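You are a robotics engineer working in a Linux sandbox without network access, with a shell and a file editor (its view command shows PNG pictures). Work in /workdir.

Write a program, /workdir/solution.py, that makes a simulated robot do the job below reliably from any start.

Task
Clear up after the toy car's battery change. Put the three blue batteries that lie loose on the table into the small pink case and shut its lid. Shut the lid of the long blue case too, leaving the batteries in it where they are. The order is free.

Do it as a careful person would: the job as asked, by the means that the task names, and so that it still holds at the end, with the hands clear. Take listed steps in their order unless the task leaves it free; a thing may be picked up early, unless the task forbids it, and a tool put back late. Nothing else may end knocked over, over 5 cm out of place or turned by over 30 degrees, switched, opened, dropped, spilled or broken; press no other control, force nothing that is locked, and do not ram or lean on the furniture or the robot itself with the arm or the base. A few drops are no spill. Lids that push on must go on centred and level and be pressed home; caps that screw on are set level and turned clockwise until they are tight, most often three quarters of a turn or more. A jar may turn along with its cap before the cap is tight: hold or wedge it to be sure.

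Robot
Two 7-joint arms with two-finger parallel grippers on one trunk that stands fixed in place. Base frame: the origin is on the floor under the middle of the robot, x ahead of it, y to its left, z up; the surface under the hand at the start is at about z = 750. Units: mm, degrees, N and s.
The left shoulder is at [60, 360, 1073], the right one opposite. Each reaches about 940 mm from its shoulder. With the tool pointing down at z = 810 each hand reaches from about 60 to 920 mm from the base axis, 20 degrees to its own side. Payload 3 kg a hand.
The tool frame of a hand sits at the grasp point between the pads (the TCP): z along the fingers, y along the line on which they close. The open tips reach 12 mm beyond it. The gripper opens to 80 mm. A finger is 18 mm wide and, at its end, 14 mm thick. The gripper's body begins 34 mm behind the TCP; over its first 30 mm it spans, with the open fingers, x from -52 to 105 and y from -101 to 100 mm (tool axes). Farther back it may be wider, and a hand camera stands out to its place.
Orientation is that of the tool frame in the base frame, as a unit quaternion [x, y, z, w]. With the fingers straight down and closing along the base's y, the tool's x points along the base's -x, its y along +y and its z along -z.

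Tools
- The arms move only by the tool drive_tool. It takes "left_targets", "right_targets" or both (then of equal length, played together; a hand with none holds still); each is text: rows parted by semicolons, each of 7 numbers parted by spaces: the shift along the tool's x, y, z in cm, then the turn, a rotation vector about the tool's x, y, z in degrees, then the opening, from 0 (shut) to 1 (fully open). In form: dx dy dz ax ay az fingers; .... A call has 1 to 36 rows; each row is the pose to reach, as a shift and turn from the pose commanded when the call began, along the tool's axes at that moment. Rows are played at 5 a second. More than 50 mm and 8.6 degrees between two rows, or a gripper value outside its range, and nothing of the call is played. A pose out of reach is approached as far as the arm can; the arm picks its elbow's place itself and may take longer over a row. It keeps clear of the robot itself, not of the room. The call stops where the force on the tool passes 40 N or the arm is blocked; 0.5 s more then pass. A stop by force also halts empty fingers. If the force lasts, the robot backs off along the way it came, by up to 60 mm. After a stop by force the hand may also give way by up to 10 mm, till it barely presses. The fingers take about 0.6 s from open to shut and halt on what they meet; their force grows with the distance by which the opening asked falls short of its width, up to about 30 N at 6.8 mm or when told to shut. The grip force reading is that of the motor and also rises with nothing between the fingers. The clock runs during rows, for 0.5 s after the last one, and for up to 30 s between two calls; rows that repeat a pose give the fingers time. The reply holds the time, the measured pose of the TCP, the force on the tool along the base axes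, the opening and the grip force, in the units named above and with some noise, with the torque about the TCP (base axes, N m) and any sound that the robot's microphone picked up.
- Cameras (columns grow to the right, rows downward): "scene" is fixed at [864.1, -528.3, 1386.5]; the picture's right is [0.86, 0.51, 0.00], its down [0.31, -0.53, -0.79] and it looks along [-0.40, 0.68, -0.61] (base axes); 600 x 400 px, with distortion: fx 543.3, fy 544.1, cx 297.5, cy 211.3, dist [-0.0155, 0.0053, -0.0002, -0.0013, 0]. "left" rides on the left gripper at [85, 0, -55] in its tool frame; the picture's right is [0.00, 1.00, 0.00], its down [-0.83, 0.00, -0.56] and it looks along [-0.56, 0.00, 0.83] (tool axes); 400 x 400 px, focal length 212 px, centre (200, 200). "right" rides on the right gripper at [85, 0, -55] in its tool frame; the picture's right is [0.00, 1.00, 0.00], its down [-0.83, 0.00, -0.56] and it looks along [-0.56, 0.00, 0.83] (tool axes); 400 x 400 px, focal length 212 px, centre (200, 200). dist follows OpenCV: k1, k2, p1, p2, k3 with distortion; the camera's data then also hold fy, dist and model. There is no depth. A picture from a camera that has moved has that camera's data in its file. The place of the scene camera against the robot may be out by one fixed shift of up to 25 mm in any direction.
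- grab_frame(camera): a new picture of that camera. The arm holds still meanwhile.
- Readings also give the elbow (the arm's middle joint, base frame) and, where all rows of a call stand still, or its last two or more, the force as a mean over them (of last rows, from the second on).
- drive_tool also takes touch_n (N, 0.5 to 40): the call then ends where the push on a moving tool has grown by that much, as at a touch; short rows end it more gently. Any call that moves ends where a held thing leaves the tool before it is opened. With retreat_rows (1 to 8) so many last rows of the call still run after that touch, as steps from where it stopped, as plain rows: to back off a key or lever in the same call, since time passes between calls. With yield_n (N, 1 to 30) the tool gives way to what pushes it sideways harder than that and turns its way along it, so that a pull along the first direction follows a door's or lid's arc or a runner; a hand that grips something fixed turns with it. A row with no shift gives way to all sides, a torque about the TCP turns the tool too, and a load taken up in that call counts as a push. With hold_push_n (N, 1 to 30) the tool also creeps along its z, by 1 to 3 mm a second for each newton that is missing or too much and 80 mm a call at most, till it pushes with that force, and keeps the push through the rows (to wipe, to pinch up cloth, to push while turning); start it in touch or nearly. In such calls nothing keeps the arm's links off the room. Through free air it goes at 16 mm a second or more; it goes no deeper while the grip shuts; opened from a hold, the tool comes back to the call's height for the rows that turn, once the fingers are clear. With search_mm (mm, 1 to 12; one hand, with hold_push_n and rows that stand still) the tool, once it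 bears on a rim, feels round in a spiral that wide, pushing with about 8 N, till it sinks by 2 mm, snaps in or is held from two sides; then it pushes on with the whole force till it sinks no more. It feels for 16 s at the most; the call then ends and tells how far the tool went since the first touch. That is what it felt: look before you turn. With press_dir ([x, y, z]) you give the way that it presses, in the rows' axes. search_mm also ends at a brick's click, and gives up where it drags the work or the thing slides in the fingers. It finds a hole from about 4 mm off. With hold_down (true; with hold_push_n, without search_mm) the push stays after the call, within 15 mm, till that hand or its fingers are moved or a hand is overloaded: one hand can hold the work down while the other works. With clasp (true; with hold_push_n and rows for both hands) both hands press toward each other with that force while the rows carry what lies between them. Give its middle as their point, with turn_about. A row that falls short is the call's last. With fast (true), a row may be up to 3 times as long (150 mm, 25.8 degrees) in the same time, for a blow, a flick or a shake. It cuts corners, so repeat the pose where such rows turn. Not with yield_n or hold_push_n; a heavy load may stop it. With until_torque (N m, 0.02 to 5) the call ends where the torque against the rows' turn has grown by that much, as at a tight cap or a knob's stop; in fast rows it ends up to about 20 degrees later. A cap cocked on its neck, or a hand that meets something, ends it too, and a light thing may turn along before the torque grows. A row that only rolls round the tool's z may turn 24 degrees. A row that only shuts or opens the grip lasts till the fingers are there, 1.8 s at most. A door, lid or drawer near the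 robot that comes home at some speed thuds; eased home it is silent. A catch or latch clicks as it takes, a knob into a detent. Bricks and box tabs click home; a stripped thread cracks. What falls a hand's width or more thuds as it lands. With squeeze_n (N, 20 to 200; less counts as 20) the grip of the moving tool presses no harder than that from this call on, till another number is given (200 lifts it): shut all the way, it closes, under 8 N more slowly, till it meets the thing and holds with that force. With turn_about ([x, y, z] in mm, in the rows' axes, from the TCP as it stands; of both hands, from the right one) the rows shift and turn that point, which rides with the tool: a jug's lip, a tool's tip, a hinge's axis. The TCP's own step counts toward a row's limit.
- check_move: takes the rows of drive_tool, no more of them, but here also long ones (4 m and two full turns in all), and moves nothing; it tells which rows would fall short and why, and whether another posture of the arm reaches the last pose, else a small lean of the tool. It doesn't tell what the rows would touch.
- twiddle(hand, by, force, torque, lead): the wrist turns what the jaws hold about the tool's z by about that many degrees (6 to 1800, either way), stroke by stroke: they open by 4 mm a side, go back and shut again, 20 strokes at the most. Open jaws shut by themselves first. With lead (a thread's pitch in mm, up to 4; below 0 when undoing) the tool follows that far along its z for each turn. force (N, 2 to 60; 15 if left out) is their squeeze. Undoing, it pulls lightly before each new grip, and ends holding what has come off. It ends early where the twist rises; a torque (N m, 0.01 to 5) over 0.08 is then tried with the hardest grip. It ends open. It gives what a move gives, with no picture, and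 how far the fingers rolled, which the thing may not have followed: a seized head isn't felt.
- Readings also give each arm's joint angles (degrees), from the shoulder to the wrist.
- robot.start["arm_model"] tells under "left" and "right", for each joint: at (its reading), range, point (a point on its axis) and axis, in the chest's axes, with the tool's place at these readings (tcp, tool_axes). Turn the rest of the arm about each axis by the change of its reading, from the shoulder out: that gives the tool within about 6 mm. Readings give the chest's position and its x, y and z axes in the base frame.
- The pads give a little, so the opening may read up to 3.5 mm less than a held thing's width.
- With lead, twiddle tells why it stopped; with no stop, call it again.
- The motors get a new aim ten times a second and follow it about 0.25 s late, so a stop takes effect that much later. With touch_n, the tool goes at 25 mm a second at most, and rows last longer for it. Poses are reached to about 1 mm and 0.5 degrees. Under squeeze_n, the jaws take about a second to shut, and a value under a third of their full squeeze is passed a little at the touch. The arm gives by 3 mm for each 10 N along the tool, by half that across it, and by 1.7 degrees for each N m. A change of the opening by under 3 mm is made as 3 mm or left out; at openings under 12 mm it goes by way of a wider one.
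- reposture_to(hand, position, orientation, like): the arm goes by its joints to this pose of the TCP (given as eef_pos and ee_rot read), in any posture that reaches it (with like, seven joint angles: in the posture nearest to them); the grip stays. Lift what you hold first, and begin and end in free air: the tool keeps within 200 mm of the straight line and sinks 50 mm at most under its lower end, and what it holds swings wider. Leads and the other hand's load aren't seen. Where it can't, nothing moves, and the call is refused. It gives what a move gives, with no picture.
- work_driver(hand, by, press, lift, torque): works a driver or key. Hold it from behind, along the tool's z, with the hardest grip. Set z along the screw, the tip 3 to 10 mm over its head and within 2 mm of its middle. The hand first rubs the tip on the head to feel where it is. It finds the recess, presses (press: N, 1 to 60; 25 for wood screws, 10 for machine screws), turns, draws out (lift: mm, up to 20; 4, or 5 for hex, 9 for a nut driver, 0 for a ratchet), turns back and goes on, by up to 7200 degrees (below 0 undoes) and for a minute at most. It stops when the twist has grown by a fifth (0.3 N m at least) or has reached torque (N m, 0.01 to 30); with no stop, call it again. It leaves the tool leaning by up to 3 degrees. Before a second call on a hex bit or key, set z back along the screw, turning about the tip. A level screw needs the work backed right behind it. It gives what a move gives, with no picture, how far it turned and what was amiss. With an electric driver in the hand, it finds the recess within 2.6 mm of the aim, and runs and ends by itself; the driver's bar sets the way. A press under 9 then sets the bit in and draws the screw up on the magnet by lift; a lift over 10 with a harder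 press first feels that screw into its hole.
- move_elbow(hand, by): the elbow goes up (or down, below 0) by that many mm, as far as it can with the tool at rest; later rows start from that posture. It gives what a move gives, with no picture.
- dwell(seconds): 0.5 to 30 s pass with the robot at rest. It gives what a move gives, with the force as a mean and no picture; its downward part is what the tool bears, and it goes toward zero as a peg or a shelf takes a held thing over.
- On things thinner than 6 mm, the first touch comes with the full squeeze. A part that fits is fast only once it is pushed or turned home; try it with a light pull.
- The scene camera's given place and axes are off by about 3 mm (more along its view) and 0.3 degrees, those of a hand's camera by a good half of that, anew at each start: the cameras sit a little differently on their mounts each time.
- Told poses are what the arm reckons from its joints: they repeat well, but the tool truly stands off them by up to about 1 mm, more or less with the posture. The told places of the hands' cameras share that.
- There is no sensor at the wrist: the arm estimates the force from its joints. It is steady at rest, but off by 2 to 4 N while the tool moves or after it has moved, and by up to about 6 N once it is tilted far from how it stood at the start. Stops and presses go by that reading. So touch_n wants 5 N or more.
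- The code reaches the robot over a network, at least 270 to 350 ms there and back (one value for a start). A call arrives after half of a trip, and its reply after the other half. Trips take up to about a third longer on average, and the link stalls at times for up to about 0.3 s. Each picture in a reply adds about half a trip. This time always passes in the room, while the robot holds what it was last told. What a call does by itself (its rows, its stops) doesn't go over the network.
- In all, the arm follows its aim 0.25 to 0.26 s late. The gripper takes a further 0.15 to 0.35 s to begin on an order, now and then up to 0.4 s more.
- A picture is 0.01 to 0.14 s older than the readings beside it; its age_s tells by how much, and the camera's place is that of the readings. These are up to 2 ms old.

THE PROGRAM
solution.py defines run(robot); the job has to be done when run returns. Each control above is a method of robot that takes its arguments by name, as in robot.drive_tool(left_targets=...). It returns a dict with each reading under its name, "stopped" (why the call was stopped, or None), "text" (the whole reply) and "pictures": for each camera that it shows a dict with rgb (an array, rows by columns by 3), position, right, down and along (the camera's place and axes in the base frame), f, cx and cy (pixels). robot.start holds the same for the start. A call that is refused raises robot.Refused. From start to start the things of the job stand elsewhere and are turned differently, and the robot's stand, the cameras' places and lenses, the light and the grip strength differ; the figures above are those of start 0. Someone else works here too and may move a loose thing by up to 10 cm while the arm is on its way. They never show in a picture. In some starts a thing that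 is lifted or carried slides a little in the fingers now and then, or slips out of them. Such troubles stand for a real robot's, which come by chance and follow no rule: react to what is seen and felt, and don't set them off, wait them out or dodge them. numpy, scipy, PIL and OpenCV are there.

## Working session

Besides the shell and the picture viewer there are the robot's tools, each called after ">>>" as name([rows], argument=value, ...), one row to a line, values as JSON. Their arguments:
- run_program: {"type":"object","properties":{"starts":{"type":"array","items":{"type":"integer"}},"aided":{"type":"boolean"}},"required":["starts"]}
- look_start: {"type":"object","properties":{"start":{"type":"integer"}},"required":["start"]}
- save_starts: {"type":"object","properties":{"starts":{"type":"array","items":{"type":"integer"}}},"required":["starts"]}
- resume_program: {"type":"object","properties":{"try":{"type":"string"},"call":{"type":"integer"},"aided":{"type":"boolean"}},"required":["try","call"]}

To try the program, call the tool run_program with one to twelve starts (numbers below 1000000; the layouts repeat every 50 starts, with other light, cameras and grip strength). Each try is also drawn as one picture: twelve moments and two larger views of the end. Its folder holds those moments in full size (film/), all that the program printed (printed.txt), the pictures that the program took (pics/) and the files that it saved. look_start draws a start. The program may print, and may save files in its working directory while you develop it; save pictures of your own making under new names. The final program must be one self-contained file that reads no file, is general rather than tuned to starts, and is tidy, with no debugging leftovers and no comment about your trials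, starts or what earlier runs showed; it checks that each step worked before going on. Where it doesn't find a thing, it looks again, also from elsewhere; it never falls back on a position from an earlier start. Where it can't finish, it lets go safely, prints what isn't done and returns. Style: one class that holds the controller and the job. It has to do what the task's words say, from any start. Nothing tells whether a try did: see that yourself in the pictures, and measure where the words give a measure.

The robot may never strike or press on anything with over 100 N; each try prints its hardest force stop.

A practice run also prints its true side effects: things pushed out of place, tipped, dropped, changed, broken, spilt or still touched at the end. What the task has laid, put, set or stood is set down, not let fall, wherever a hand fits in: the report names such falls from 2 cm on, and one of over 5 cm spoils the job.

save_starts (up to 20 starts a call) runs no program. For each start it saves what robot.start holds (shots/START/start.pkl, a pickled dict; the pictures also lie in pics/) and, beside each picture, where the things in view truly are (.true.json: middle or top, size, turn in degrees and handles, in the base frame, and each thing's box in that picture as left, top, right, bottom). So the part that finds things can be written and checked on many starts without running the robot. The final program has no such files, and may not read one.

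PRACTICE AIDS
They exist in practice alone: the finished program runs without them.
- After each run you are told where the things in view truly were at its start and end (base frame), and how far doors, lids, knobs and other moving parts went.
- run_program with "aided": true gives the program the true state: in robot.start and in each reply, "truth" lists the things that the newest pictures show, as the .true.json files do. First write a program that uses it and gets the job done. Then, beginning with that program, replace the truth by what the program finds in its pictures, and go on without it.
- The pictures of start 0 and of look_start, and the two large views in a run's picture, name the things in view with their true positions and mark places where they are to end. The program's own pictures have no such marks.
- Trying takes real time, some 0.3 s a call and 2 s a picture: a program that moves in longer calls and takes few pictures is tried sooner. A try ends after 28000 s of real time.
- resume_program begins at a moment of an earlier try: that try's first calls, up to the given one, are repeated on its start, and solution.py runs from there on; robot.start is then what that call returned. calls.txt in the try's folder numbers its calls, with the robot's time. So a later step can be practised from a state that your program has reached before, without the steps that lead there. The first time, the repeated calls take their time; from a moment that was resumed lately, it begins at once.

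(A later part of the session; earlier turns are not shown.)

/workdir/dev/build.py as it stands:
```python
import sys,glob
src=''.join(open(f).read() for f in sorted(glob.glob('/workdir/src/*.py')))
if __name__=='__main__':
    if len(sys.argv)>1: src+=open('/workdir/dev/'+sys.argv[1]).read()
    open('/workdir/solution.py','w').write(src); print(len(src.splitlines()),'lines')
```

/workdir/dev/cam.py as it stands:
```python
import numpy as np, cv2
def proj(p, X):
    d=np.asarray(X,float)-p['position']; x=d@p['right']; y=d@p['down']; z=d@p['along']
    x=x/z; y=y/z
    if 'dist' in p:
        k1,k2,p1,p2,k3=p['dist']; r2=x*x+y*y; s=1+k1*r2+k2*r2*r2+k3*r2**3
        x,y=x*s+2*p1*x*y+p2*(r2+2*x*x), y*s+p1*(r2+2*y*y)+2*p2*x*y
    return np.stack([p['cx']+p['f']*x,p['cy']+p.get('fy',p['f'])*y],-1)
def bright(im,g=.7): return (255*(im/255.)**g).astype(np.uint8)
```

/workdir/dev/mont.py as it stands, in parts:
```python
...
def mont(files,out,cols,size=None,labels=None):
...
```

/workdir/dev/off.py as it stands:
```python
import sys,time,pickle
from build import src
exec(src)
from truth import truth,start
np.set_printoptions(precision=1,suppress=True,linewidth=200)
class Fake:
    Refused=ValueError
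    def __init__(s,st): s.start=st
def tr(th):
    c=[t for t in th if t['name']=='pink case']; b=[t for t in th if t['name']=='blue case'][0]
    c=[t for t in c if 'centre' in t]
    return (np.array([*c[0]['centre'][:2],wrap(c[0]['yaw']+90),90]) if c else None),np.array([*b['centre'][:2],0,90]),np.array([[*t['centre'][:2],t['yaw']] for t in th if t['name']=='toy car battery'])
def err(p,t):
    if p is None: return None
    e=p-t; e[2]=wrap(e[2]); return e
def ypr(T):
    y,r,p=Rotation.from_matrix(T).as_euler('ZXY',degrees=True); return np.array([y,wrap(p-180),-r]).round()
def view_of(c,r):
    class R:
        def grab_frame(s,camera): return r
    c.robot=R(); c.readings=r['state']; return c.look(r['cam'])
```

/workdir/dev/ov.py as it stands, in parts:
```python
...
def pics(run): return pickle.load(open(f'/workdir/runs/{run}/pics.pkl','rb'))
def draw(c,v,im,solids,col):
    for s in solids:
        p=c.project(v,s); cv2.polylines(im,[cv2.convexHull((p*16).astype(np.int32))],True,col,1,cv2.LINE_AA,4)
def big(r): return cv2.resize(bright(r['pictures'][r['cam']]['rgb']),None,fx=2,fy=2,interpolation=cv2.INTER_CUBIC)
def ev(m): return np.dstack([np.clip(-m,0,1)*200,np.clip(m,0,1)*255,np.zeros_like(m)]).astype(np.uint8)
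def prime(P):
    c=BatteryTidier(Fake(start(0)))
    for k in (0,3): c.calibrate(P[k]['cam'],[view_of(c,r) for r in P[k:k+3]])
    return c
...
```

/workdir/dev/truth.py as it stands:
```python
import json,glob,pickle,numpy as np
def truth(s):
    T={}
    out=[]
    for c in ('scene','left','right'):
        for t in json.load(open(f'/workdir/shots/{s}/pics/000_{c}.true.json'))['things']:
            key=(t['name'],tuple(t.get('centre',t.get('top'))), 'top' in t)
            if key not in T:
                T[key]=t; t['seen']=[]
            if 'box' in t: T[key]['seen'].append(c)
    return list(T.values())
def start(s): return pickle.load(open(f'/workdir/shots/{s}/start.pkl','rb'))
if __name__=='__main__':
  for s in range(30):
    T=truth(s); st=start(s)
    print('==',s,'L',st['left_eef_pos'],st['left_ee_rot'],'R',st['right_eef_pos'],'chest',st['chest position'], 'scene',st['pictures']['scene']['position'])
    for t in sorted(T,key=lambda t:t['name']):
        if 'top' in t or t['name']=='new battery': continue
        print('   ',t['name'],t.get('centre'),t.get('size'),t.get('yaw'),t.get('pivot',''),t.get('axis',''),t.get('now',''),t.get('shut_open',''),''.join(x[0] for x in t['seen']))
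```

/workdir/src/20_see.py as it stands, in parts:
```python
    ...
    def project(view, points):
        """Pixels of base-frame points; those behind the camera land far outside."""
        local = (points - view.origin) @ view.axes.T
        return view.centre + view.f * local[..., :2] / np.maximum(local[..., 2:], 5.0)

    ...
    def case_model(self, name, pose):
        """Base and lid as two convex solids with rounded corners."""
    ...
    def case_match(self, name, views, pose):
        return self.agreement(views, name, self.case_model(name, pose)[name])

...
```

```bash
cd /workdir; cat src/20_see.py
```

```text
    # ------------------------------------------------------------------ pictures

    def look_at(self, target, height, facing=None):
        plan = self.plan_look(target, height, facing)
        self.travel(plan.hand, plan.hover, plan.turn, plan.joints)
        return self.look(plan.hand)

    def look(self, hand):
        """A view from a hand's camera, with the hand and what it holds blanked out."""
        view = self.make_view(hand, self.robot.grab_frame(camera=hand)["pictures"][hand])
        point, turn = self.pose(hand)
        view.turn, view.origin = turn, view.origin + turn @ self.mounts.get(hand, np.zeros(3))
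        fingers = [(box_points(box) + [0, self.width(hand) / 2, 0]) * [1, side, 1]
                   for box in FINGER_BOXES for side in (1, -1)]
        self.blank(view, [point + solid @ turn.T for solid in (*fingers, box_points(BODY_BOXES[0]))], 3)
        if self.grip and self.grip.hand == hand:
            self.track_grip(view, point, turn)
            held = self.battery_rings(point + turn @ self.grip.middle, turn @ self.grip.axis)
            self.blank(view, [held.reshape(-1, 3)], 20)
        return view

    def calibrate(self, hand, views):
        """Find how the camera sits on its mount from the outline of the fingers, and mend the views."""
        point, turn = self.pose(hand)
        outline = 1 - 2 * np.max([view.backdrop for view in views], axis=0)
        outline[int(self.project(views[-1], point + turn @ [TIP[0], 0, -14])[1]):] = 0.0
        view = SimpleNamespace(**{**vars(views[-1]), "maps": dict(seen=outline)})
        fingers = [np.array([(x, side * (y + self.width(hand) / 2), z) for x in (-8, 8) for y, z in shape])
                   for shape in FINGER_SHAPE for side in (1, -1)]
        shift = self.fit([view], lambda shift: dict(seen=[point + (part - shift) @ turn.T for part in fingers]),
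                         np.zeros(3), (2, 0.7))[0]
        self.mounts[hand] = shift * (norm(shift) < 9.0)
        for view in views:
            view.origin = view.origin + view.turn @ self.mounts[hand]

    def make_view(self, hand, picture):
        """Turn a picture into maps of evidence: +1 for a thing, -1 against, 0 where hidden.

        Colours are taken as log ratios against the wood, which cancels shadows and cast.
        """
        light = np.log(cv2.GaussianBlur(picture["rgb"].astype(np.float32), (0, 0), 0.8) + 2)
        chroma = light[..., [0, 2]] - light[..., [1]]
        sample = chroma[:len(chroma) * 3 // 5:3, ::3].reshape(-1, 2)
        usual = self.wood.setdefault(hand, np.median(sample, axis=0))
        red, blue = (sample - usual).T
        alike = (abs(red + blue / 3) < 0.04) & (abs(blue) < 0.15)
        wood = np.median(sample[alike], axis=0) if alike.mean() > 0.1 else usual
        red, blue = cv2.split(cv2.resize(chroma - wood, None, fx=FINE, fy=FINE))
        rosy, grey = red + blue / 3, blue - 2 * red
        covered = ramp(grey, 0.17, 0.33)
        teal = ramp(-rosy, 0.05, 0.13) * ramp(-red - 0.55 * blue, -0.05, 0.03) * ramp(blue, 0.08, 0.22)
        label = ramp(blue, 0.42, 0.58) * ramp(rosy, -0.14, -0.08)
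        pink = ramp(rosy, 0.025, 0.065) * ramp(blue, -0.12, -0.02) * (1 - ramp(rosy, 0.22, 0.3))
        bare = 1 - covered
        clear = bare * np.maximum(pink, (1 - ramp(abs(rosy), 0.06, 0.1)) * ramp(blue, -0.4, -0.25))
        return SimpleNamespace(
            origin=picture["position"], f=picture["f"] * FINE,
            axes=np.array([picture["right"], picture["down"], picture["along"]]),
            centre=np.array([picture["cx"], picture["cy"]]) * FINE - 0.5,
            backdrop=np.maximum(2 * clear - 1, teal),
            maps=dict(pink=(2 * pink - 1) * bare, blue=teal - bare * (1 - teal),
                      label=label - bare - teal, white=covered - 1.5 * label - bare - teal,
                      clear=2 * clear - 1, seen=np.ones_like(bare)))

    def blank(self, view, solids, margin):
        window, mask = self.outline(view, solids, margin)
        hidden = cv2.dilate(mask, np.ones((2 * margin + 1,) * 2, np.uint8)) > 0
        for evidence in view.maps.values():
            evidence[window][hidden] = 0.0

    @staticmethod
    def project(view, points):
        """Pixels of base-frame points; those behind the camera land far outside."""
        local = (points - view.origin) @ view.axes.T
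        return view.centre + view.f * local[..., :2] / np.maximum(local[..., 2:], 5.0)

    def sample(self, view, name, points):
        """One kind of evidence at a grid of points; 0 outside the picture."""
        return cv2.remap(view.maps[name], self.project(view, points).astype(np.float32), None, cv2.INTER_LINEAR)

    def table_map(self, views, name, height):
        """One kind of evidence on a level plane, averaged over the views; 0 where unseen."""
        points = lifted(MAP, height)
        total, weights = 0.0, 1e-12
        for view in views:
            weight = 1 / ((points - view.origin) ** 2).sum(axis=-1)
            total += weight * self.sample(view, name, points)
            weights += weight * self.sample(view, "seen", points)
        return (total / weights).astype(np.float32)

    def outline(self, view, solids, pad=0):
        """The pixels covered by convex solids: a window of the picture and a mask in it.

        A solid given as two rings is a tube, of which only the outer side counts.
        """
        size = np.array(view.maps["seen"].shape[::-1])
        corners = [np.clip(self.project(view, solid.reshape(-1, 3)), -2000, 3000) for solid in solids]
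        every = np.concatenate(corners)
        low = np.clip(every.min(axis=0) - pad - 1, 0, size - 1).astype(int)
        high = np.clip(every.max(axis=0) + pad + 2, low + 1, size).astype(int)
        mask = np.zeros((high - low)[::-1], np.uint8)
        for solid, points in zip(solids, corners):
            points = ((points - low) * 16).astype(np.int32)
            cv2.fillConvexPoly(mask, cv2.convexHull(points), 1, shift=4)
            for end in (0, 1) if solid.ndim == 3 else ():
                if (view.origin - solid[end, 0]) @ (solid[end, 0] - solid[1 - end, 0]) > 0:
                    cv2.fillConvexPoly(mask, points.reshape(2, -1, 2)[end], 0, shift=4)
        return np.s_[low[1]:high[1], low[0]:high[0]], mask

    def support(self, views, parts):
        """Evidence summed over the outlines of parts, which maps a map's name to solids."""
        total = 0.0
        for view, (name, solids) in itertools.product(views, parts.items()):
            window, mask = self.outline(view, solids)
            total += cv2.mean(view.maps[name][window], mask)[0] * cv2.countNonZero(mask)
        return total

    def fit(self, views, model, pose, steps, rounds=150):
        """The pose near the given one whose outline has most support, and that support."""
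        pose = np.array(pose, float)
        for step in steps:
            simplex = pose + np.vstack([np.zeros(len(pose)), step * np.eye(len(pose))])
            best = optimize.minimize(
                lambda p: -self.support(views, model(p)), pose, method="Nelder-Mead",
                options=dict(initial_simplex=simplex, maxfev=rounds, xatol=step / 20, fatol=np.inf))
            pose = best.x
        return pose, -best.fun

    def survey_outline(self, views, name, solids):
        """Evidence within an outline and in a band round it, for all pixels that are seen."""
        within, around = [], []
        for view in views:
            window, mask = self.outline(view, solids, pad=12)
            evidence, seen = view.maps[name][window], view.maps["seen"][window] > 0
            inner, outer = (cv2.dilate(mask, np.ones((n, n), np.uint8)) for n in (9, 25))
            within.append(evidence[seen & (mask > 0)])
            around.append(evidence[seen & (outer > inner)])
        return np.concatenate(within), np.concatenate(around)

    def agreement(self, views, name, solids):
        """Mean evidence within an outline less what spills round it: 1 for a perfect match."""
        within, around = self.survey_outline(views, name, solids)
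        if min(len(within), len(around)) < 100:
            return 0.0
        return within.mean() - 2 * np.maximum(around, 0).mean()

    # ------------------------------------------------------------------ shapes

    @staticmethod
    def case_frames(name, pose):
        """Origin and axes (as rows) of a case's base and of its lid, whose origin is the hinge."""
        back, along = heading(pose[2]), heading(pose[2] - 90)
        foot = np.array([pose[0], pose[1], TABLE])
        hinge = foot + back * CASES[name].width / 2 + UP * CASES[name].height
        cos, sin, _ = heading(np.clip(pose[3], 0.0, 95.0))
        return ((foot, np.array([along, back, UP])),
                (hinge, np.array([along, UP * sin - back * cos, UP * cos + back * sin])))

    def case_model(self, name, pose):
        """Base and lid as two convex solids with rounded corners."""
        case = CASES[name]
        (foot, base_axes), (hinge, lid_axes) = self.case_frames(name, pose)
        round_off = heading(np.repeat([0, 90, 180, 270], 4) + np.tile([0.01, 30, 60, 89.99], 4))
        rim = np.sign(round_off) * (np.array([case.length, case.width, 0]) / 2 - CORNER) + CORNER * round_off
        face = rim - BEVEL * round_off
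        base = np.vstack([face, rim + UP * BEVEL, rim + UP * case.height])
        lid = np.vstack([rim, face + UP * (LID_DEPTH - BEVEL)]) + [0, case.width / 2, 0]
        return {name: [foot + base @ base_axes, hinge + lid @ lid_axes]}

    @staticmethod
    def battery_rings(middle, axis, stations=(-BATTERY_HALF, WHITE_FROM, BATTERY_HALF)):
        """Rings of points round a battery: at its foot, where blue meets white, and at its top."""
        side = np.cross(axis, UP)
        side /= norm(side)
        ring = middle + BATTERY_RADIUS * heading(np.arange(0, 360, 30))[:, :2] @ [side, np.cross(axis, side)]
        return np.array([ring + axis * at for at in stations])

    def battery_model(self, middle, axis):
        """The blue and the white part of a battery as tubes; its bright ends mirror the room."""
        rings = self.battery_rings(middle, axis, (1 - BATTERY_HALF, WHITE_FROM, BATTERY_HALF - 2))
        return {"label": [rings[:2]], "white": [rings[1:]]}

    def lying_model(self, floor, pose):
        return self.battery_model(np.array([pose[0], pose[1], floor + BATTERY_RADIUS]), heading(pose[2]))

    @staticmethod
    def battery_gap(pose, others):
        """Free distance between a lying battery and each of some others."""
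        reach, axis = BATTERY_HALF - BATTERY_RADIUS, heading(pose[2])[:2]
        stations = np.linspace(-reach, reach, 9)[:, None]
        theirs = others[:, None, :2] + stations * heading(others[:, 2])[:, None, :2] - pose[:2]
        nearest = np.clip(theirs @ axis, -reach, reach)[..., None] * axis
        return norm(theirs - nearest).min(axis=1) - 2 * BATTERY_RADIUS

    # ------------------------------------------------------------------ finding things

    def case_match(self, name, views, pose):
        return self.agreement(views, name, self.case_model(name, pose)[name])

    def fit_case(self, name, views, pose):
        """The best-fitting pose near the given one; a lid that looks upright is taken to be so."""
        pose = self.fit(views, partial(self.case_model, name), pose, (6, 2))[0]
        if pose[3] > 80:
            pose = [*self.fit(views, lambda p: self.case_model(name, [*p, 90.0]), pose[:3], (2,))[0], 90.0]
        return np.array([pose[0], pose[1], wrap(pose[2]), max(pose[3], 0.0)])

    def refit_case(self, name, views, last):
        """The pose of a case if the views show it about where it was last; else None."""
        pose = self.fit_case(name, views, last)
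        stays = norm(pose[:2] - last[:2]) < 15 and abs(wrap(pose[2] - last[2])) < 15
        return pose if stays and self.case_match(name, views, pose) > 0.5 else None

    def case_is_gone(self, name, view):
        """Whether a view that takes in the place of a case fails to show it there."""
        solids = self.case_model(name, self.cases[name])[name]
        in_view = self.sample(view, "seen", np.array(solids[:1])).mean() > 0.6
        return in_view and self.agreement([view], name, solids) < 0.2

    def find_case(self, name, views, lid, near=None):
        """The pose of a case whose lid is at about that angle, or None; with near, sought round there."""
        case = CASES[name]
        colour = np.maximum(self.table_map(views, name, TABLE + case.height / 2), 0)
        heat = ndimage.uniform_filter(colour, int(case.width / MAP_STEP))
        if near is not None:
            heat *= norm(MAP - near[:2]) < 200
        found = []
        for _ in range(3):
            if heat.max() < 0.2:
                break
            seed = MAP[np.unravel_index(heat.argmax(), heat.shape)]
            heat *= norm(MAP - seed) > case.length
            tries = [self.fit(views, lambda p: self.case_model(name, [*p, lid]), [*seed, turn], (20,), rounds=45)
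                     for turn in range(0, 360, 30)]
            found += [self.fit_case(name, views, [*pose, lid]) for pose, _ in sorted(tries, key=lambda t: -t[1])[:2]]
        found = [pose for pose in found if self.case_match(name, views, pose) > 0.45]
        return max(found, key=lambda pose: self.support(views, self.case_model(name, pose)), default=None)

    def find_batteries(self, views, near, radius):
        """Poses of the batteries outside the blue case; with near, only those within radius of it."""
        label, white = (self.table_map(views, name, TABLE + WALL / 2 + BATTERY_RADIUS) for name in ("label", "white"))
        blobs, _ = ndimage.label((label > 0.2) & ~self.within("blue", MAP))
        areas = np.bincount(blobs.ravel()) * MAP_STEP ** 2
        seeds = (blobs > 0) & ((areas > 120) & (areas < 2500))[blobs]
        if near is not None:
            seeds &= norm(MAP - near[:2]) < radius + BATTERY_HALF
        spots = MAP[ndimage.binary_dilation(seeds, iterations=2)]
        spot, turn = combinations(np.arange(len(spots)), np.arange(0.0, 360.0, 10.0))
        along, across = heading(turn)[:, :2], heading(turn + 90)[:, :2]
        poses = np.column_stack([spots[spot] + along * (BATTERY_HALF - WHITE_FROM) / 2, turn])

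        def score(evidence, stations):
            cells = [(poses[:, :2] + along * ahead + across * aside - MAP[0, 0]).T / MAP_STEP
                     for ahead, aside in itertools.product(stations, (-4.5, 0.0, 4.5))]
            return np.mean([ndimage.map_coordinates(evidence, cell, order=1) for cell in cells], axis=0)

        found = []
        blue, pale = score(label, (-21, -15, -9, -3, 3)), score(white, (14, 20))
        quality = np.where((blue > 0.25) & (pale > -0.3), 0.7 * blue + 0.3 * pale, 0.0)
        while quality.max(initial=0.0) > 0.25:
            first = poses[quality.argmax()]
            model = partial(self.lying_model, self.floor_at(first))
            pose = self.fit(views, model, first, (3, 1), rounds=80)[0]
            for taken in (first, pose):
                quality[self.battery_gap(taken, poses) < -4] = 0.0
            apart = not found or self.battery_gap(pose, np.array(found)).min() > -4
            if apart and self.is_battery(views, model(pose), self.within("pink", pose)):
                found.append(pose)
        return found

    def is_battery(self, views, parts, packed):
        """Whether a fitted battery is wholly in view, blue enough, and packed or on clear ground."""
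        rings = np.concatenate(parts["label"] + parts["white"])
        whole = [view for view in views if self.sample(view, "seen", rings).mean() > 0.9]
        if not whole:
            return False
        blue = self.survey_outline(whole, "label", parts["label"])[0].mean()
        ground = self.survey_outline(whole, "clear", [rings.reshape(-1, 3)])[1].mean()
        self.last_quality = blue, ground
        return blue > 0.35 and (packed or ground > 0.0)

    def find_clutter(self, views):
        """For each cell of the map its distance from other things on the table, negative within them."""
        clear, blue = (np.array([self.sample(view, name, lifted(MAP, TABLE + 15)) for view in views])
                       for name in ("clear", "blue"))
        taken = (clear.min(axis=0) < -0.5) & (np.maximum(clear, blue).max(axis=0) < 0.5)
        taken &= ~self.within("pink", MAP) & ~self.within("blue", MAP)
        taken = ndimage.uniform_filter(taken.astype(np.float32), 25) > 0.45
        return (ndimage.distance_transform_edt(~taken) - ndimage.distance_transform_edt(taken)) * MAP_STEP

    def track_grip(self, view, point, turn):
        """Follow the held battery if it has slid or tilted between the pads."""
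        grip = self.grip
        view = SimpleNamespace(**{**vars(view), "maps": dict(seen=2 * np.maximum(view.maps["label"], 0) - view.maps["seen"])})

        def moved(change):
            return (grip.middle + [change[0], 0.0, change[1]],
                    Rotation.from_euler("y", 2.5 * change[2], degrees=True).apply(grip.axis))

        def misfit(change):
            middle, axis = moved(change)
            label = self.battery_model(point + turn @ middle, turn @ axis)["label"]
            return 12 * change @ change - self.support([view], dict(seen=label))

        simplex = np.vstack([np.zeros(3), 3 * np.eye(3)])
        change = optimize.minimize(misfit, np.zeros(3), method="Nelder-Mead", options=dict(initial_simplex=simplex)).x
        self.last_slide = change
        if norm(change) > 3.5:
            grip.middle, grip.axis = moved(change)


def run(robot):
    BatteryTidier(robot).do_job()
```

```bash
cd /workdir/dev; python build.py tail.py; ls ../runs | tail -5
```

```text
1189 lines
007_start0
008_start0
008_start26
008_start3
008_start6
```

>>> run_program(starts=[8,26,24], aided=true)

```text
start 8: the program ran to its end; ended at 360 s after 135 calls; force stops 0; side effects: none; picture: runs/009_start8/film.png
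truly, at the start (base frame, mm): toy car battery middle [650.0, -68.0, 757.0], turned 1.0 degrees; pink case top [857.0, 67.0, 754.0], turned 12.0 degrees; toy car battery middle [868.0, 179.0, 757.0], turned 66.0 degrees; toy car battery middle [520.0, 186.0, 757.0], turned -38.0 degrees; pink case lid middle [847.0, 116.0, 818.0], turned to 90.0 degrees (shut 0.0, open 95.0); blue case lid middle [663.0, -300.0, 808.0], turned to 90.0 degrees (shut 0.0, open 95.0); new battery middle [600.0, -234.0, 761.0], turned -88.0 degrees; new battery middle [616.0, -236.0, 761.0], turned -91.0 degrees; new battery middle [633.0, -242.0, 761.0], turned 94.0 degrees; plush bee middle [817.0, 317.0, 778.0]; reverse button middle [747.0, 433.0, 777.0], slid to -0.0 (shut 0.0, open 2.0); blue case middle [620.0, -300.0, 760.0], turned -90.0 degrees; remote control middle [712.0, 440.0, 763.0], turned -86.0 degrees; forward button middle [745.0, 450.0, 777.0], slid to -0.0 (shut 0.0, open 2.0); plastic pot plant middle [714.0, 534.0, 823.0], turned -90.0 degrees; pink case middle [857.0, 67.0, 761.0], turned 12.0 degrees
truly, at the end (base frame, mm): toy car battery middle [846.0, 63.0, 761.0], turned 61.0 degrees; pink case top [823.0, 77.0, 754.0], turned -10.0 degrees; toy car battery middle [815.0, 82.0, 761.0], turned -119.0 degrees; toy car battery middle [829.0, 72.0, 761.0], turned 60.0 degrees; pink case lid middle [823.0, 76.0, 777.0], turned to -0.0 degrees (shut 0.0, open 95.0); blue case lid middle [620.0, -300.0, 775.0], turned to -0.0 degrees (shut 0.0, open 95.0)
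truly, parts that move: pink case lid turns from 0 (shut) to 95 (open) degrees: 90 at the start, -0 to 94.6 on the way, -0 at the end; blue case lid turns from 0 (shut) to 95 (open) degrees: 90 at the start, -0 to 90 on the way, -0 at the end; reverse button slides from 0 (shut) to 2 (open) mm: -0 at the start, -0 to -0 on the way, -0 at the end; forward button slides from 0 (shut) to 2 (open) mm: -0 at the start, -0 to -0 on the way, -0 at the end; rear wheel pair turns from 0 (shut) to 360 (open) degrees: -0 at the start, -0 to -0 on the way, -0 at the end; front wheel pair turns from 0 (shut) to 360 (open) degrees: -0 at the start, -0 to -0 on the way, -0 at the end; clear case lid turns from 0 (shut) to 95 (open) degrees: -0 at the start, -0 to -0 on the way, -0 at the end
Could not put the battery down: it is not to be seen in the case
Could not put the battery down: the pink case is lost from sight
Done: batteries packed, both lids shut.

start 26: the program ran to its end; ended at 361 s after 121 calls; force stops 0; side effects: none; picture: runs/009_start26/film.png
truly, at the start (base frame, mm): toy car battery middle [861.0, 47.0, 757.0], turned 159.0 degrees; pink case top [745.0, -210.0, 754.0], turned 155.0 degrees; toy car battery middle [710.0, -85.0, 757.0], turned -61.0 degrees; toy car battery middle [770.0, 170.0, 757.0], turned -137.0 degrees; pink case lid middle [724.0, -255.0, 818.0], turned to 90.0 degrees (shut 0.0, open 95.0); blue case lid middle [663.0, -300.0, 808.0], turned to 90.0 degrees (shut 0.0, open 95.0); blue case middle [620.0, -300.0, 760.0], turned -90.0 degrees; new battery middle [600.0, -234.0, 761.0], turned -88.0 degrees; new battery middle [616.0, -236.0, 761.0], turned -91.0 degrees; new battery middle [633.0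, -242.0, 761.0], turned 94.0 degrees; pink case middle [745.0, -210.0, 761.0], turned 155.0 degrees; plush bee middle [817.0, 317.0, 778.0]
truly, at the end (base frame, mm): toy car battery middle [722.0, -196.0, 761.0], turned 65.0 degrees; pink case top [746.0, -210.0, 754.0], turned 155.0 degrees; toy car battery middle [790.0, -225.0, 761.0], turned -115.0 degrees; toy car battery middle [765.0, -213.0, 761.0], turned -115.0 degrees; pink case lid middle [747.0, -209.0, 777.0], turned to -0.0 degrees (shut 0.0, open 95.0); blue case lid middle [620.0, -300.0, 775.0], turned to -0.0 degrees (shut 0.0, open 95.0)
truly, parts that move: pink case lid turns from 0 (shut) to 95 (open) degrees: 90 at the start, -0 to 90 on the way, -0 at the end; blue case lid turns from 0 (shut) to 95 (open) degrees: 90 at the start, -0 to 90 on the way, -0 at the end; reverse button slides from 0 (shut) to 2 (open) mm: -0 at the start, -0 to -0 on the way, -0 at the end; front wheel pair turns from 0 (shut) to 360 (open) degrees: -0 at the start, -0 to -0 on the way, -0 at the end; rear wheel pair turns from 0 (shut) to 360 (open) degrees: -0 at the start, -0 to -0 on the way, -0 at the end; test button slides from 0 (shut) to 3 (open) mm: -0 at the start, -0 to -0 on the way, -0 at the end; clear case lid turns from 0 (shut) to 95 (open) degrees: -0 at the start, -0 to -0 on the way, -0 at the end; forward button slides from 0 (shut) to 2 (open) mm: -0 at the start, -0 to -0 on the way, -0 at the end
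Done: batteries packed, both lids shut.

start 24: the program ran to its end; ended at 319 s after 127 calls; force stops 0; side effects: pink case was pushed out of place; pink case lid is still touched; picture: runs/009_start24/film.png
truly, at the start (base frame, mm): toy car battery middle [500.0, 143.0, 757.0], turned 73.0 degrees; pink case top [815.0, 61.0, 754.0], turned 65.0 degrees; toy car battery middle [565.0, 149.0, 757.0], turned -104.0 degrees; toy car battery middle [628.0, 340.0, 757.0], turned -1.0 degrees; pink case lid middle [770.0, 82.0, 818.0], turned to 90.0 degrees (shut 0.0, open 95.0); blue case lid middle [613.0, -200.0, 808.0], turned to 90.0 degrees (shut 0.0, open 95.0); new battery middle [583.0, -142.0, 761.0], turned 94.0 degrees; blue case middle [570.0, -200.0, 760.0], turned -90.0 degrees; new battery middle [566.0, -136.0, 761.0], turned -91.0 degrees; new battery middle [550.0, -134.0, 761.0], turned -88.0 degrees; rear wheel pair middle [844.0, -305.0, 764.0], turned to -0.0 degrees (shut 0.0, open 360.0); radio car middle [899.0, -305.0, 778.0], turned -90.0 degrees; plush bee middle [767.0, 417.0, 778.0]; remote control middle [662.0, 540.0, 763.0], turned -86.0 degrees; reverse button middle [697.0, 533.0, 777.0], slid to -0.0 (shut 0.0, open 2.0); pink case middle [815.0, 61.0, 761.0], turned 65.0 degrees
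truly, at the end (base frame, mm): toy car battery middle [500.0, 143.0, 757.0], turned 73.0 degrees; pink case top [386.0, 471.0, 1001.0], turned 176.0 degrees; toy car battery middle [565.0, 149.0, 757.0], turned -104.0 degrees; toy car battery middle [628.0, 340.0, 757.0], turned -1.0 degrees; pink case lid middle [384.0, 450.0, 1086.0], turned to 107.7 degrees (shut 0.0, open 95.0); blue case lid middle [569.0, -200.0, 775.0], turned to -0.0 degrees (shut 0.0, open 95.0); pink case middle [386.0, 474.0, 1007.0], turned 176.0 degrees
truly, parts that move: pink case lid turns from 0 (shut) to 95 (open) degrees: 90 at the start, 90 to 107.7 on the way, 107.7 at the end; blue case lid turns from 0 (shut) to 95 (open) degrees: 90 at the start, -0 to 90 on the way, -0 at the end; rear wheel pair turns from 0 (shut) to 360 (open) degrees: -0 at the start, -0 to -0 on the way, -0 at the end; reverse button slides from 0 (shut) to 2 (open) mm: -0 at the start, -0 to -0 on the way, -0 at the end; forward button slides from 0 (shut) to 2 (open) mm: -0 at the start, -0 to -0 on the way, -0 at the end; front wheel pair turns from 0 (shut) to 360 (open) degrees: -0 at the start, -0 to -0 on the way, -0 at the end; test button slides from 0 (shut) to 3 (open) mm: -0 at the start, -0 to -0 on the way, -0 at the end
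Could not pick up battery 1: the pink case is lost from sight
Could not find the things: no sight of the pink case
Could not find the things: no sight of the pink case
Could not find the things: no sight of the pink case
Could not find the things: no sight of the pink case
Could not find the things: no sight of the pink case
Not done: the pink case is not shut; only 0 of 3 batteries are in the pink case
```

```bash
cd /workdir/dev; ./lg 009_start24 'pick up battery 1$' 0 32; echo; ./lg 009_start8 '==|PLAN|STOP|!!'
```

```text
== pick up battery 1
 PLAN left [770.8 81.3 856 ] [-115 0 -0] cost 0.8 open 34 drop 0.0 cpu 46.2
#26 repos r 90.6 [379.5, -450.2, 1120.1] [ 0 0 -0] F [0.3, 0.7, 0.4] w 0.0 
#27 repos l 94.4 [770.5, 81.3, 934.3] [-115 0 0] F [1.6, -0.6, 0.8] w 79.9 
#28 pic9 left
 refit pink [814.5 60.5 155 90 ] true [815 61 155 90] match 0.63
#29 drive l 97.8 [770.7, 80.9, 921.0] [-115 0 0] F [1.3, -0.6, 2.2] w 34.0 
#30 pic10 left
 refit pink [814.2 60.3 155.1 90 ] true [815 61 155 90] match 0.64
#31 drive l 102.7 [770.8, 80.5, 855.3] [-115 -0 -0] F [0.6, 0.3, 1.7] w 34.0 
#32 drive l 104.6 [770.8, 80.5, 855.2] [-115 -0 -0] F [0.6, 0.3, 1.6] w 5.9 
#33 drive l 107.8 [728.1, 77.7, 856.8] [-93 -0 -0] F [2.2, -0.6, 0.6] w 5.9 
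#34 drive l 109.5 [728.1, 77.8, 856.7] [-93 -0 -0] F [2.1, -0.6, 0.5] w 33.7 
#35 drive l 111.6 [728.7, 77.5, 934.2] [-93 -0 -0] F [0.2, -1.6, -1.2] w 33.7 
#36 repos l 114.7 [786.2, 74.6, 950.2] [177 20 0] F [1.2, 0.6, -0.4] w 33.7 
#37 pic11 left
 refit pink None true [796 25 84 92.7] 
 raw pink [804 17.9 173.9 90 ] true [796 25 84 92.7] match 0.13
 find pink [796.8 33.6 -99.3 90 ] true [796 25 84 92.7] match 0.55
#38 repos l 118.2 [806.1, 33.8, 949.6] [-179 20 -0] F [1.1, 1.7, -1.1] w 33.7 
#39 pic12 left
 refit pink None true [828 -21 88 92.9] 
 raw pink [829.1 -17.1 -98.4 90 ] true [828 -21 88 92.9] match 0.46
 find pink [829.5 -17 -99 90 ] true [828 -21 88 92.9] match 0.46
#40 repos l 124.5 [380.0, 449.9, 1120.1] [0 0 0] F [2.2, -0.2, 0.4] w 33.7 
#41 repos r 129.3 [792.8, -31.7, 950.3] [-159 34 -0] F [0.7, 0.2, 3.0] w 0.0 
#42 pic13 right
 refit pink None true [380 484 -93 94.2] 
 raw pink [ 595.5 -199.5 9.2 90 ] true [380 484 -93 94.2] match 0.00
 find pink None true [380 484 -93 94.2] 
#43 repos r 131.5 [792.3, -31.5, 1009.4] [-159 34 0] F [0.3, 1.8, 0.0] w 0.0 
#44 pic14 right
 refit pink None true [379 472 -93 94.3] 

== find the things
--
== shut the blue case
 PLAN right [ 694.2 -300.8 839 ] [180 0 -0] cost 0.3 open 0 drop 0.0 cpu 0.1
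--
== pick up battery 1
 PLAN left [823.7 110.8 856 ] [-169 15 -0] cost 1.7 open 34 drop 0.0 cpu 19.9
--
== pick up battery 1
 PLAN left [649.2 -68 765.2] [ 1 -10 -0] cost 0.1 open 32 drop 0.0 cpu 0.2
--
== put the battery down
 PLAN left [827.3 71 772 ] [ 63 -15 12] cost 6.3 open 14 drop 3.1 pink cpu 2.6
--
== pick up battery 2
 PLAN left [519.6 186.4 765.2] [-37 -10 -0] cost 0.1 open 32 drop 0.0 cpu 0.2
--
== put the battery down
 PLAN left [798 72.2 772.9] [ 63 -20 12] cost 6.8 open 14 drop 4.2 pink cpu 2.2
--
#65 drive l 202.9 [797.9, 72.9, 774.9] [ 63 -20 12] F [0.1, 1.7, 0.3] w 12.9 STOP12
--
!! put the battery down RuntimeError('it is not to be seen in the case')
== pick up battery 2
 PLAN left [868.1 185 769.5] [-76 -20 -5] cost 9.3 open 50 drop 0.0 cpu 0.1
--
== put the battery down
 PLAN left [804.2 79.3 774.5] [ 63 -15 6] cost 4.4 open 14 drop 0.3 pink cpu 1.9
--
#83 drive l 257.0 [804.1, 72.8, 779.8] [ 64 -15 6] F [0.8, 0.4, -1.4] w 12.9 STOP12
--
!! put the battery down RuntimeError('the pink case is lost from sight')
== find the things
--
== shut the pink case
 PLAN left [839.7 171.4 851 ] [-40 -20 -0] cost 2.2 open 0 drop 0.0 cpu 0.1
--
 PLAN left [822.9 166.9 851 ] [-40 -20 -0] cost 2.3 open 0 drop 0.0 cpu 0.1
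--
== withdraw the left hand
```

View /workdir/runs/009_start24/film.png

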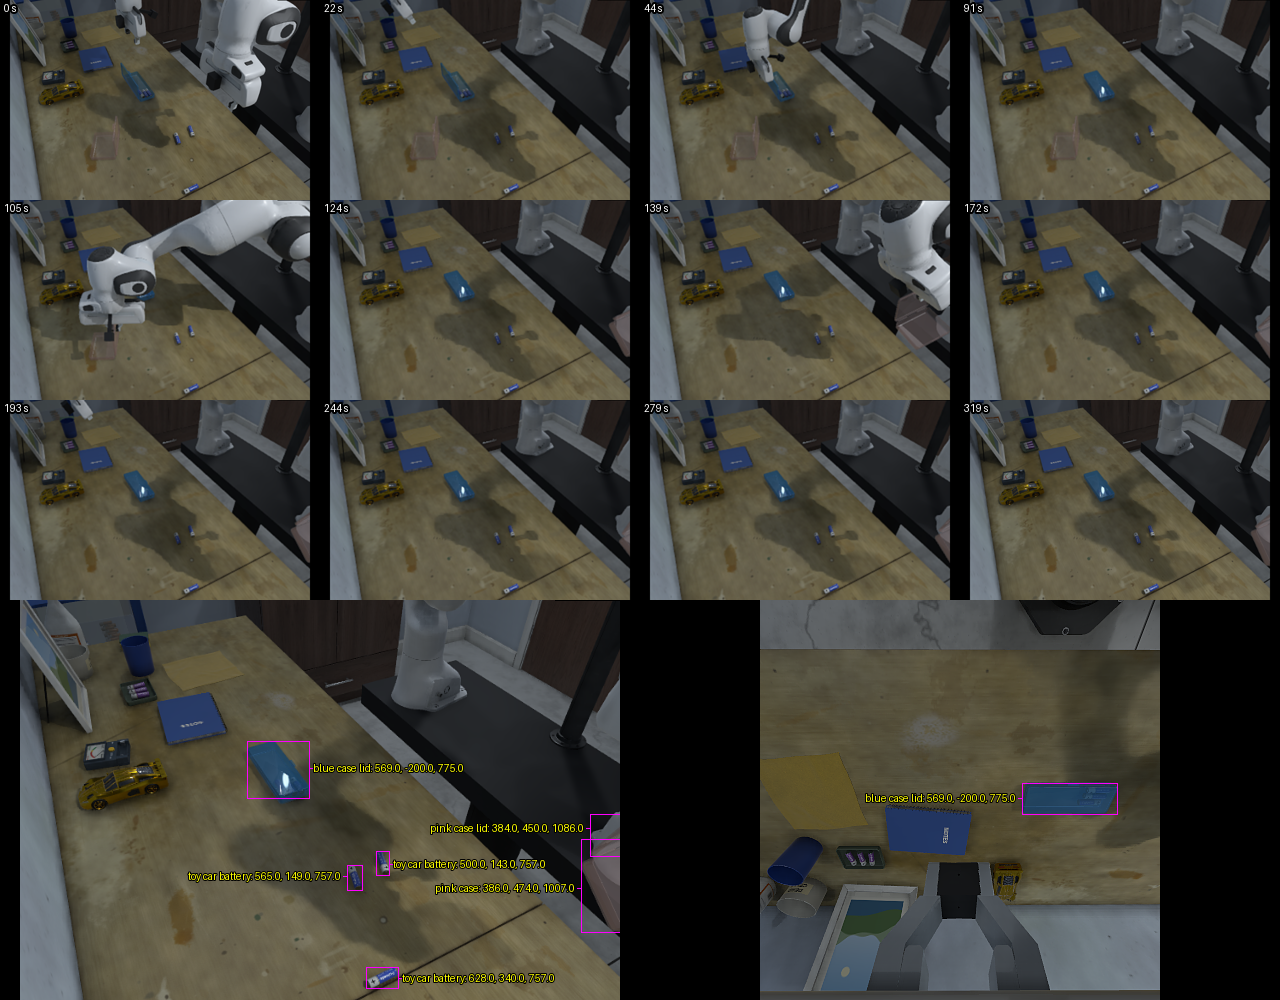

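```bash
cd /workdir/dev; cat mont.py; cat ov.py; ls ../runs/009_start24/pics | head -40
```

```text
from PIL import Image, ImageDraw
import sys
def mont(files,out,cols,size=None,labels=None):
    ims=[Image.open(f).convert('RGB') if isinstance(f,str) else Image.fromarray(f) for f in files]
    if size: ims=[i.resize(size,Image.LANCZOS) for i in ims]
    w=max(i.width for i in ims);h=max(i.height for i in ims)
    rows=(len(ims)+cols-1)//cols
    M=Image.new('RGB',(w*cols,h*rows))
    for k,i in enumerate(ims):
        if labels: ImageDraw.Draw(i).text((3,3),str(labels[k]),fill=(255,255,0))
        M.paste(i,((k%cols)*w,(k//cols)*h))
    M.save(out)
from off import *
from mont import mont
from cam import bright
def pics(run): return pickle.load(open(f'/workdir/runs/{run}/pics.pkl','rb'))
def draw(c,v,im,solids,col):
    for s in solids:
        p=c.project(v,s); cv2.polylines(im,[cv2.convexHull((p*16).astype(np.int32))],True,col,1,cv2.LINE_AA,4)
def big(r): return cv2.resize(bright(r['pictures'][r['cam']]['rgb']),None,fx=2,fy=2,interpolation=cv2.INTER_CUBIC)
def ev(m): return np.dstack([np.clip(-m,0,1)*200,np.clip(m,0,1)*255,np.zeros_like(m)]).astype(np.uint8)
def prime(P):
    c=BatteryTidier(Fake(start(0)))
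    for k in (0,3): c.calibrate(P[k]['cam'],[view_of(c,r) for r in P[k:k+3]])
    return c
def truebat(c,t):
    ax=heading(t['yaw']); return c.battery_model(np.array(t['centre']),ax)
000_left.json
000_left.png
000_right.json
000_right.png
000_scene.json
000_scene.png
003_left.json
003_left.png
006_left.json
006_left.png
008_left.json
008_left.png
012_right.json
012_right.png
015_right.json
015_right.png
017_right.json
017_right.png
020_right.json
020_right.png
022_right.json
022_right.png
032_right.json
032_right.png
036_left.json
036_left.png
039_left.json
039_left.png
048_left.json
048_left.png
051_left.json
051_left.png
055_right.json
055_right.png
058_right.json
058_right.png
062_left.json
062_left.png
064_left.json
064_left.png
```

```bash
cd /workdir/dev; cat > t1.py <<'E'
from ov import *
P=pics('009_start24')
mont([big(P[k]) for k in (10,11,12)],'m1.png',3,(520,520))
E
python t1.py; ls ../runs/009_start24/film; cat off.py
```

```text
00_0s.png
01_22s.png
02_44s.png
03_91s.png
04_105s.png
05_124s.png
06_139s.png
07_172s.png
08_193s.png
09_244s.png
10_279s.png
11_319s.png
import sys,time,pickle
from build import src
exec(src)
from truth import truth,start
np.set_printoptions(precision=1,suppress=True,linewidth=200)
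class Fake:
    Refused=ValueError
    def __init__(s,st): s.start=st
def tr(th):
    c=[t for t in th if t['name']=='pink case']; b=[t for t in th if t['name']=='blue case'][0]
    c=[t for t in c if 'centre' in t]
    return (np.array([*c[0]['centre'][:2],wrap(c[0]['yaw']+90),90]) if c else None),np.array([*b['centre'][:2],0,90]),np.array([[*t['centre'][:2],t['yaw']] for t in th if t['name']=='toy car battery'])
def err(p,t):
    if p is None: return None
    e=p-t; e[2]=wrap(e[2]); return e
def ypr(T):
    y,r,p=Rotation.from_matrix(T).as_euler('ZXY',degrees=True); return np.array([y,wrap(p-180),-r]).round()
def view_of(c,r):
    class R:
        def grab_frame(s,camera): return r
    c.robot=R(); c.readings=r['state']; return c.look(r['cam'])
```

View /workdir/dev/m1.png

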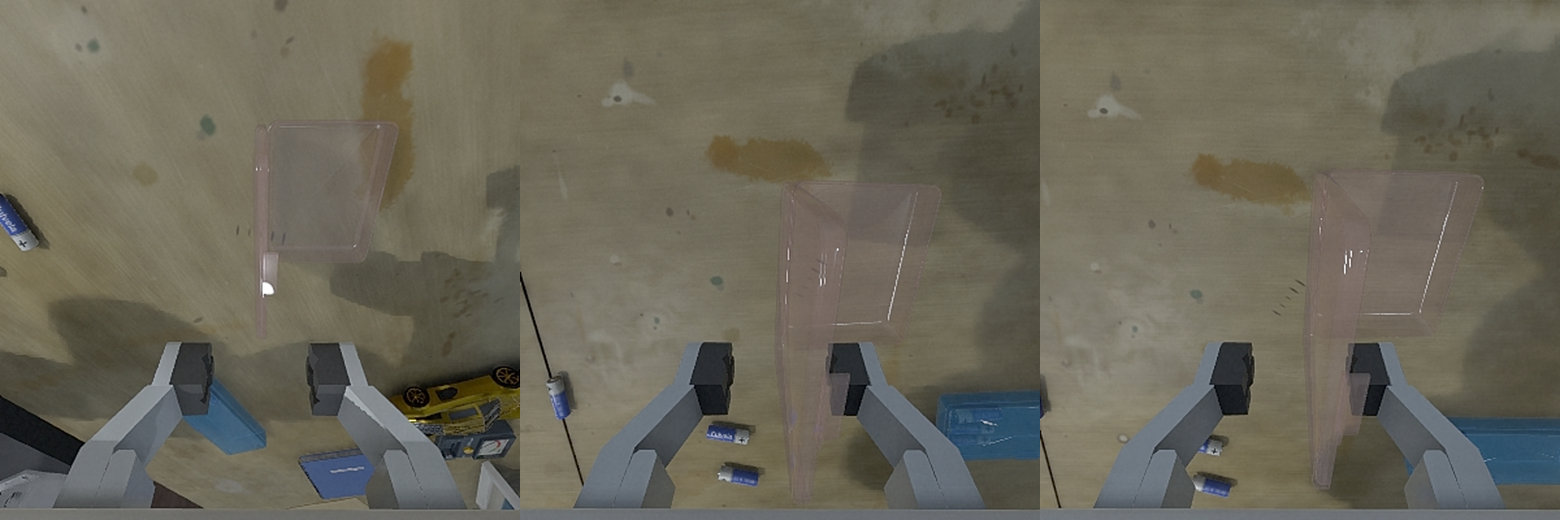

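```bash
cd /workdir/dev; W=260 ./lg 009_start8 '^#6[0-9] |^#7[0-2] ' 0 3 | head -50;  W=260 ./lg 009_start8 '^#8[0-9] |^#9[0-9] ' 0 3 | head -60
```

```text
#60 drive l 184.6 [517.9, 186.3, 937.4] [-37 -10 0] F [0.9, 0.9, -1.0] w 12.9 
== put the battery down
 PLAN left [798 72.2 772.9] [ 63 -20 12] cost 6.8 open 14 drop 4.2 pink cpu 2.2
#61 repos l 190.9 [797.4, 72.1, 941.1] [ 63 -20 12] F [0.7, 0.5, -2.2] w 12.9 
#62 pic19 left
 grip [-0.3 0 8.5] slide [ 0.4 0.7 -1 ] tilt 10 true [-1.1 -0.2 9.3] 20
 refit pink [818.9 75.2 79.8 90 ] true [819 74 79 94.6] match 0.57
 loose [866.4 175.7 66.6] packed [828.4 63.9 64.6] 0.96/0.87 true [829 66 761 64 35] [868 179 757 66 0] [801 75 933 66 20]
#63 drive l 197.6 [798.8, 72.4, 837.1] [ 64 -20 12] F [2.7, 1.0, -0.8] w 12.9 
#64 pic20 left
 grip [-0.3 0 8.5] slide [ 0.5 0.1 -0.9] tilt 10 true [-1 -0.2 8.1] 20
 refit pink [818.9 75.4 79.5 90 ] true [819 74 79 94.6] match 0.75
 loose [866.4 175.7 66.6] packed [828.3 64.5 65.3] 0.86/0.98 true [829 66 761 64 35] [868 179 757 66 0] [802 75 830 67 20]
#65 drive l 202.9 [797.9, 72.9, 774.9] [ 63 -20 12] F [0.1, 1.7, 0.3] w 12.9 STOP12
#66 drive l 205.4 [822.8, 68.6, 779.5] [ 63 -20 12] F [-0.9, 0.1, 2.9] w 12.9 
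#67 drive l 207.0 [823.5, 68.5, 779.1] [ 63 -20 12] F [-0.3, 0.0, 3.0] w 19.2 
#68 drive l 209.9 [823.5, 68.4, 939.1] [ 63 -20 12] F [-0.8, 2.1, -1.0] w 18.9 
#69 pic21 left
 refit pink [822.5 77.5 79.6 90 ] true [823 77 80 94.6] match 0.52
 loose [866 175.5 65.8] packed [827.5 69.9 69.7] 0.96/0.14 0.69/1.00 true [841 65 761 65 38] [868 179 757 66 0] [827 72 761 66 19]
#70 repos l 213.3 [816.1, 116.6, 950.3] [100 34 0] F [1.5, 1.3, 0.7] w 18.9 
#71 pic22 left
 refit pink [824 83.5 79.3 90 ] true [823 77 80 94.6] match 0.51
 loose [866 175.5 65.8] packed [830.2 68.9 63.6] 0.99/0.02 true [841 65 761 65 38] [868 179 757 66 0] [827 72 761 66 19]
!! put the battery down RuntimeError('it is not to be seen in the case')
--
#72 repos l 220.8 [868.6, 185.1, 939.7] [-76 -20 -5] F [-0.2, 1.5, -1.7] w 18.9 
#73 pic23 left
 loose [867.3 177.8 66.9] packed [834.9 67.1 75.9] 0.96/1.00 0.90/0.35 true [841 65 761 65 38] [868 179 757 66 0] [827 72 761 66 19]
#74 drive l 227.6 [868.9, 186.6, 834.8] [-75 -20 -5] F [0.9, 1.0, 0.0] w 50.0 
#80 pic25 left
 grip [-4.7 -0 15 ] slide [0.6 0.9 3.6] tilt 10 true [-4.7 -0.1 17.2] 29
 refit pink [823 78 79.8 90 ] true [823 77 80 94.6] match 0.53
 loose packed [830.4 68.8 63.8] 0.98/-0.30 true [841 65 761 65 38] [ 810 87 927 -118 29] [827 72 761 66 19]
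#81 drive l 251.5 [803.1, 73.3, 839.7] [ 64 -15 6] F [0.7, 0.9, -0.2] w 12.9 
#82 pic26 left
 grip [-4.2 0 16 ] slide [0.2 0.4 0.9] tilt 9 true [-5.3 -0.4 16.8] 29
 refit pink [822.9 77.7 79.5 90 ] true [823 77 80 94.6] match 0.72
 loose packed [833.1 68.7 88.1] 0.89/0.07 true [841 65 761 65 38] [ 809 81 825 -117 29] [827 72 761 66 19]
#83 drive l 257.0 [804.1, 72.8, 779.8] [ 64 -15 6] F [0.8, 0.4, -1.4] w 12.9 STOP12
#84 drive l 258.7 [814.5, 72.0, 781.3] [ 64 -15 6] F [-0.3, -1.3, 0.4] w 12.9 
#85 drive l 260.3 [814.3, 71.8, 781.9] [ 64 -15 6] F [-0.8, -0.7, 2.0] w 18.9 
#86 drive l 263.3 [814.3, 71.6, 937.6] [ 64 -15 6] F [0.6, 0.2, -1.5] w 18.9 
#87 pic27 left
 refit pink None true [823 77 80 94.6] 
 raw pink [823 78.3 79.8 90 ] true [823 77 80 94.6] match 0.46
#88 repos l 266.1 [815.7, 116.1, 950.1] [100 34 -0] F [2.8, 0.3, 0.0] w 18.9 
#89 pic28 left
 refit pink None true [823 77 80 94.6] 
 raw pink [823.8 83.8 78.9 90 ] true [823 77 80 94.6] match 0.44
 find pink [824 83.5 79.2 90 ] true [823 77 80 94.6] match 0.46
#90 repos l 268.5 [817.7, 121.9, 950.2] [99 34 -0] F [2.2, 0.0, 0.6] w 18.9 
#91 pic29 left
 refit pink None true [823 77 80 94.6] 
 raw pink [824.4 83.8 79 90 ] true [823 77 80 94.6] match 0.42
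 find pink [824.2 83.4 79.9 90 ] true [823 77 80 94.6] match 0.46
#92 repos l 271.3 [817.4, 122.2, 949.5] [100 34 -0] F [1.8, 1.1, 0.5] w 18.9 
#93 pic30 left
 refit pink None true [823 77 80 94.6] 
 raw pink [824.4 83.6 79.4 90 ] true [823 77 80 94.6] match 0.44
 find pink [824 83.6 79.3 90 ] true [823 77 80 94.6] match 0.45
#94 repos l 274.0 [817.8, 122.1, 950.0] [99 34 -0] F [1.3, 0.9, 0.5] w 18.9 
#95 pic31 left
 refit pink None true [823 77 80 94.6] 
 raw pink [824.6 83.3 80.1 90 ] true [823 77 80 94.6] match 0.44
 find pink [824.6 83.1 80.1 90 ] true [823 77 80 94.6] match 0.47
--
#96 repos l 278.8 [399.6, 330.2, 1060.1] [-0 30 -0] F [1.7, -2.3, -0.1] w 18.9 
#97 pic32 left
#98 repos l 281.2 [620.3, 380.0, 1059.8] [ 0 10 -0] F [1.2, 0.4, -1.8] w 18.9 
#99 pic33 left
#100 repos l 283.7 [700.2, 120.0, 1039.0] [-0 5 -0] F [-0.6, 1.1, -0.4] w 18.9 
#101 pic34 left
#102 repos l 286.6 [419.7, 79.7, 1059.7] [ 0 30 -0] F [1.6, -0.8, 0.4] w 18.9 
```

```bash
cd /workdir/dev; cat > t1.py <<'E'
from ov import *
P=pics('009_start8')
c=prime(P)
ims=[]
for k in (21,22,28):
    r=P[k]; c.grip=None; v=view_of(c,r)
    pose=np.array([823,77,80,94.6])
    im=big(r); e=ev(v.maps['pink']); l=ev(v.maps['label'])
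    for i in (im,e): draw(c,v,i,c.case_model('pink',pose)['pink'],(255,255,0))
    p=c.project(v,np.array([823,85,790.])).astype(int); p=np.clip(p,200,600)
    ims+=[i[p[1]-200:p[1]+200,p[0]-200:p[0]+200] for i in (im,e,l)]
    print(c.case_match('pink',[v],pose))
mont(ims,'m1.png',3)
E
python t1.py
```

```text
0.6811539
0.8468275
0.78994405
```

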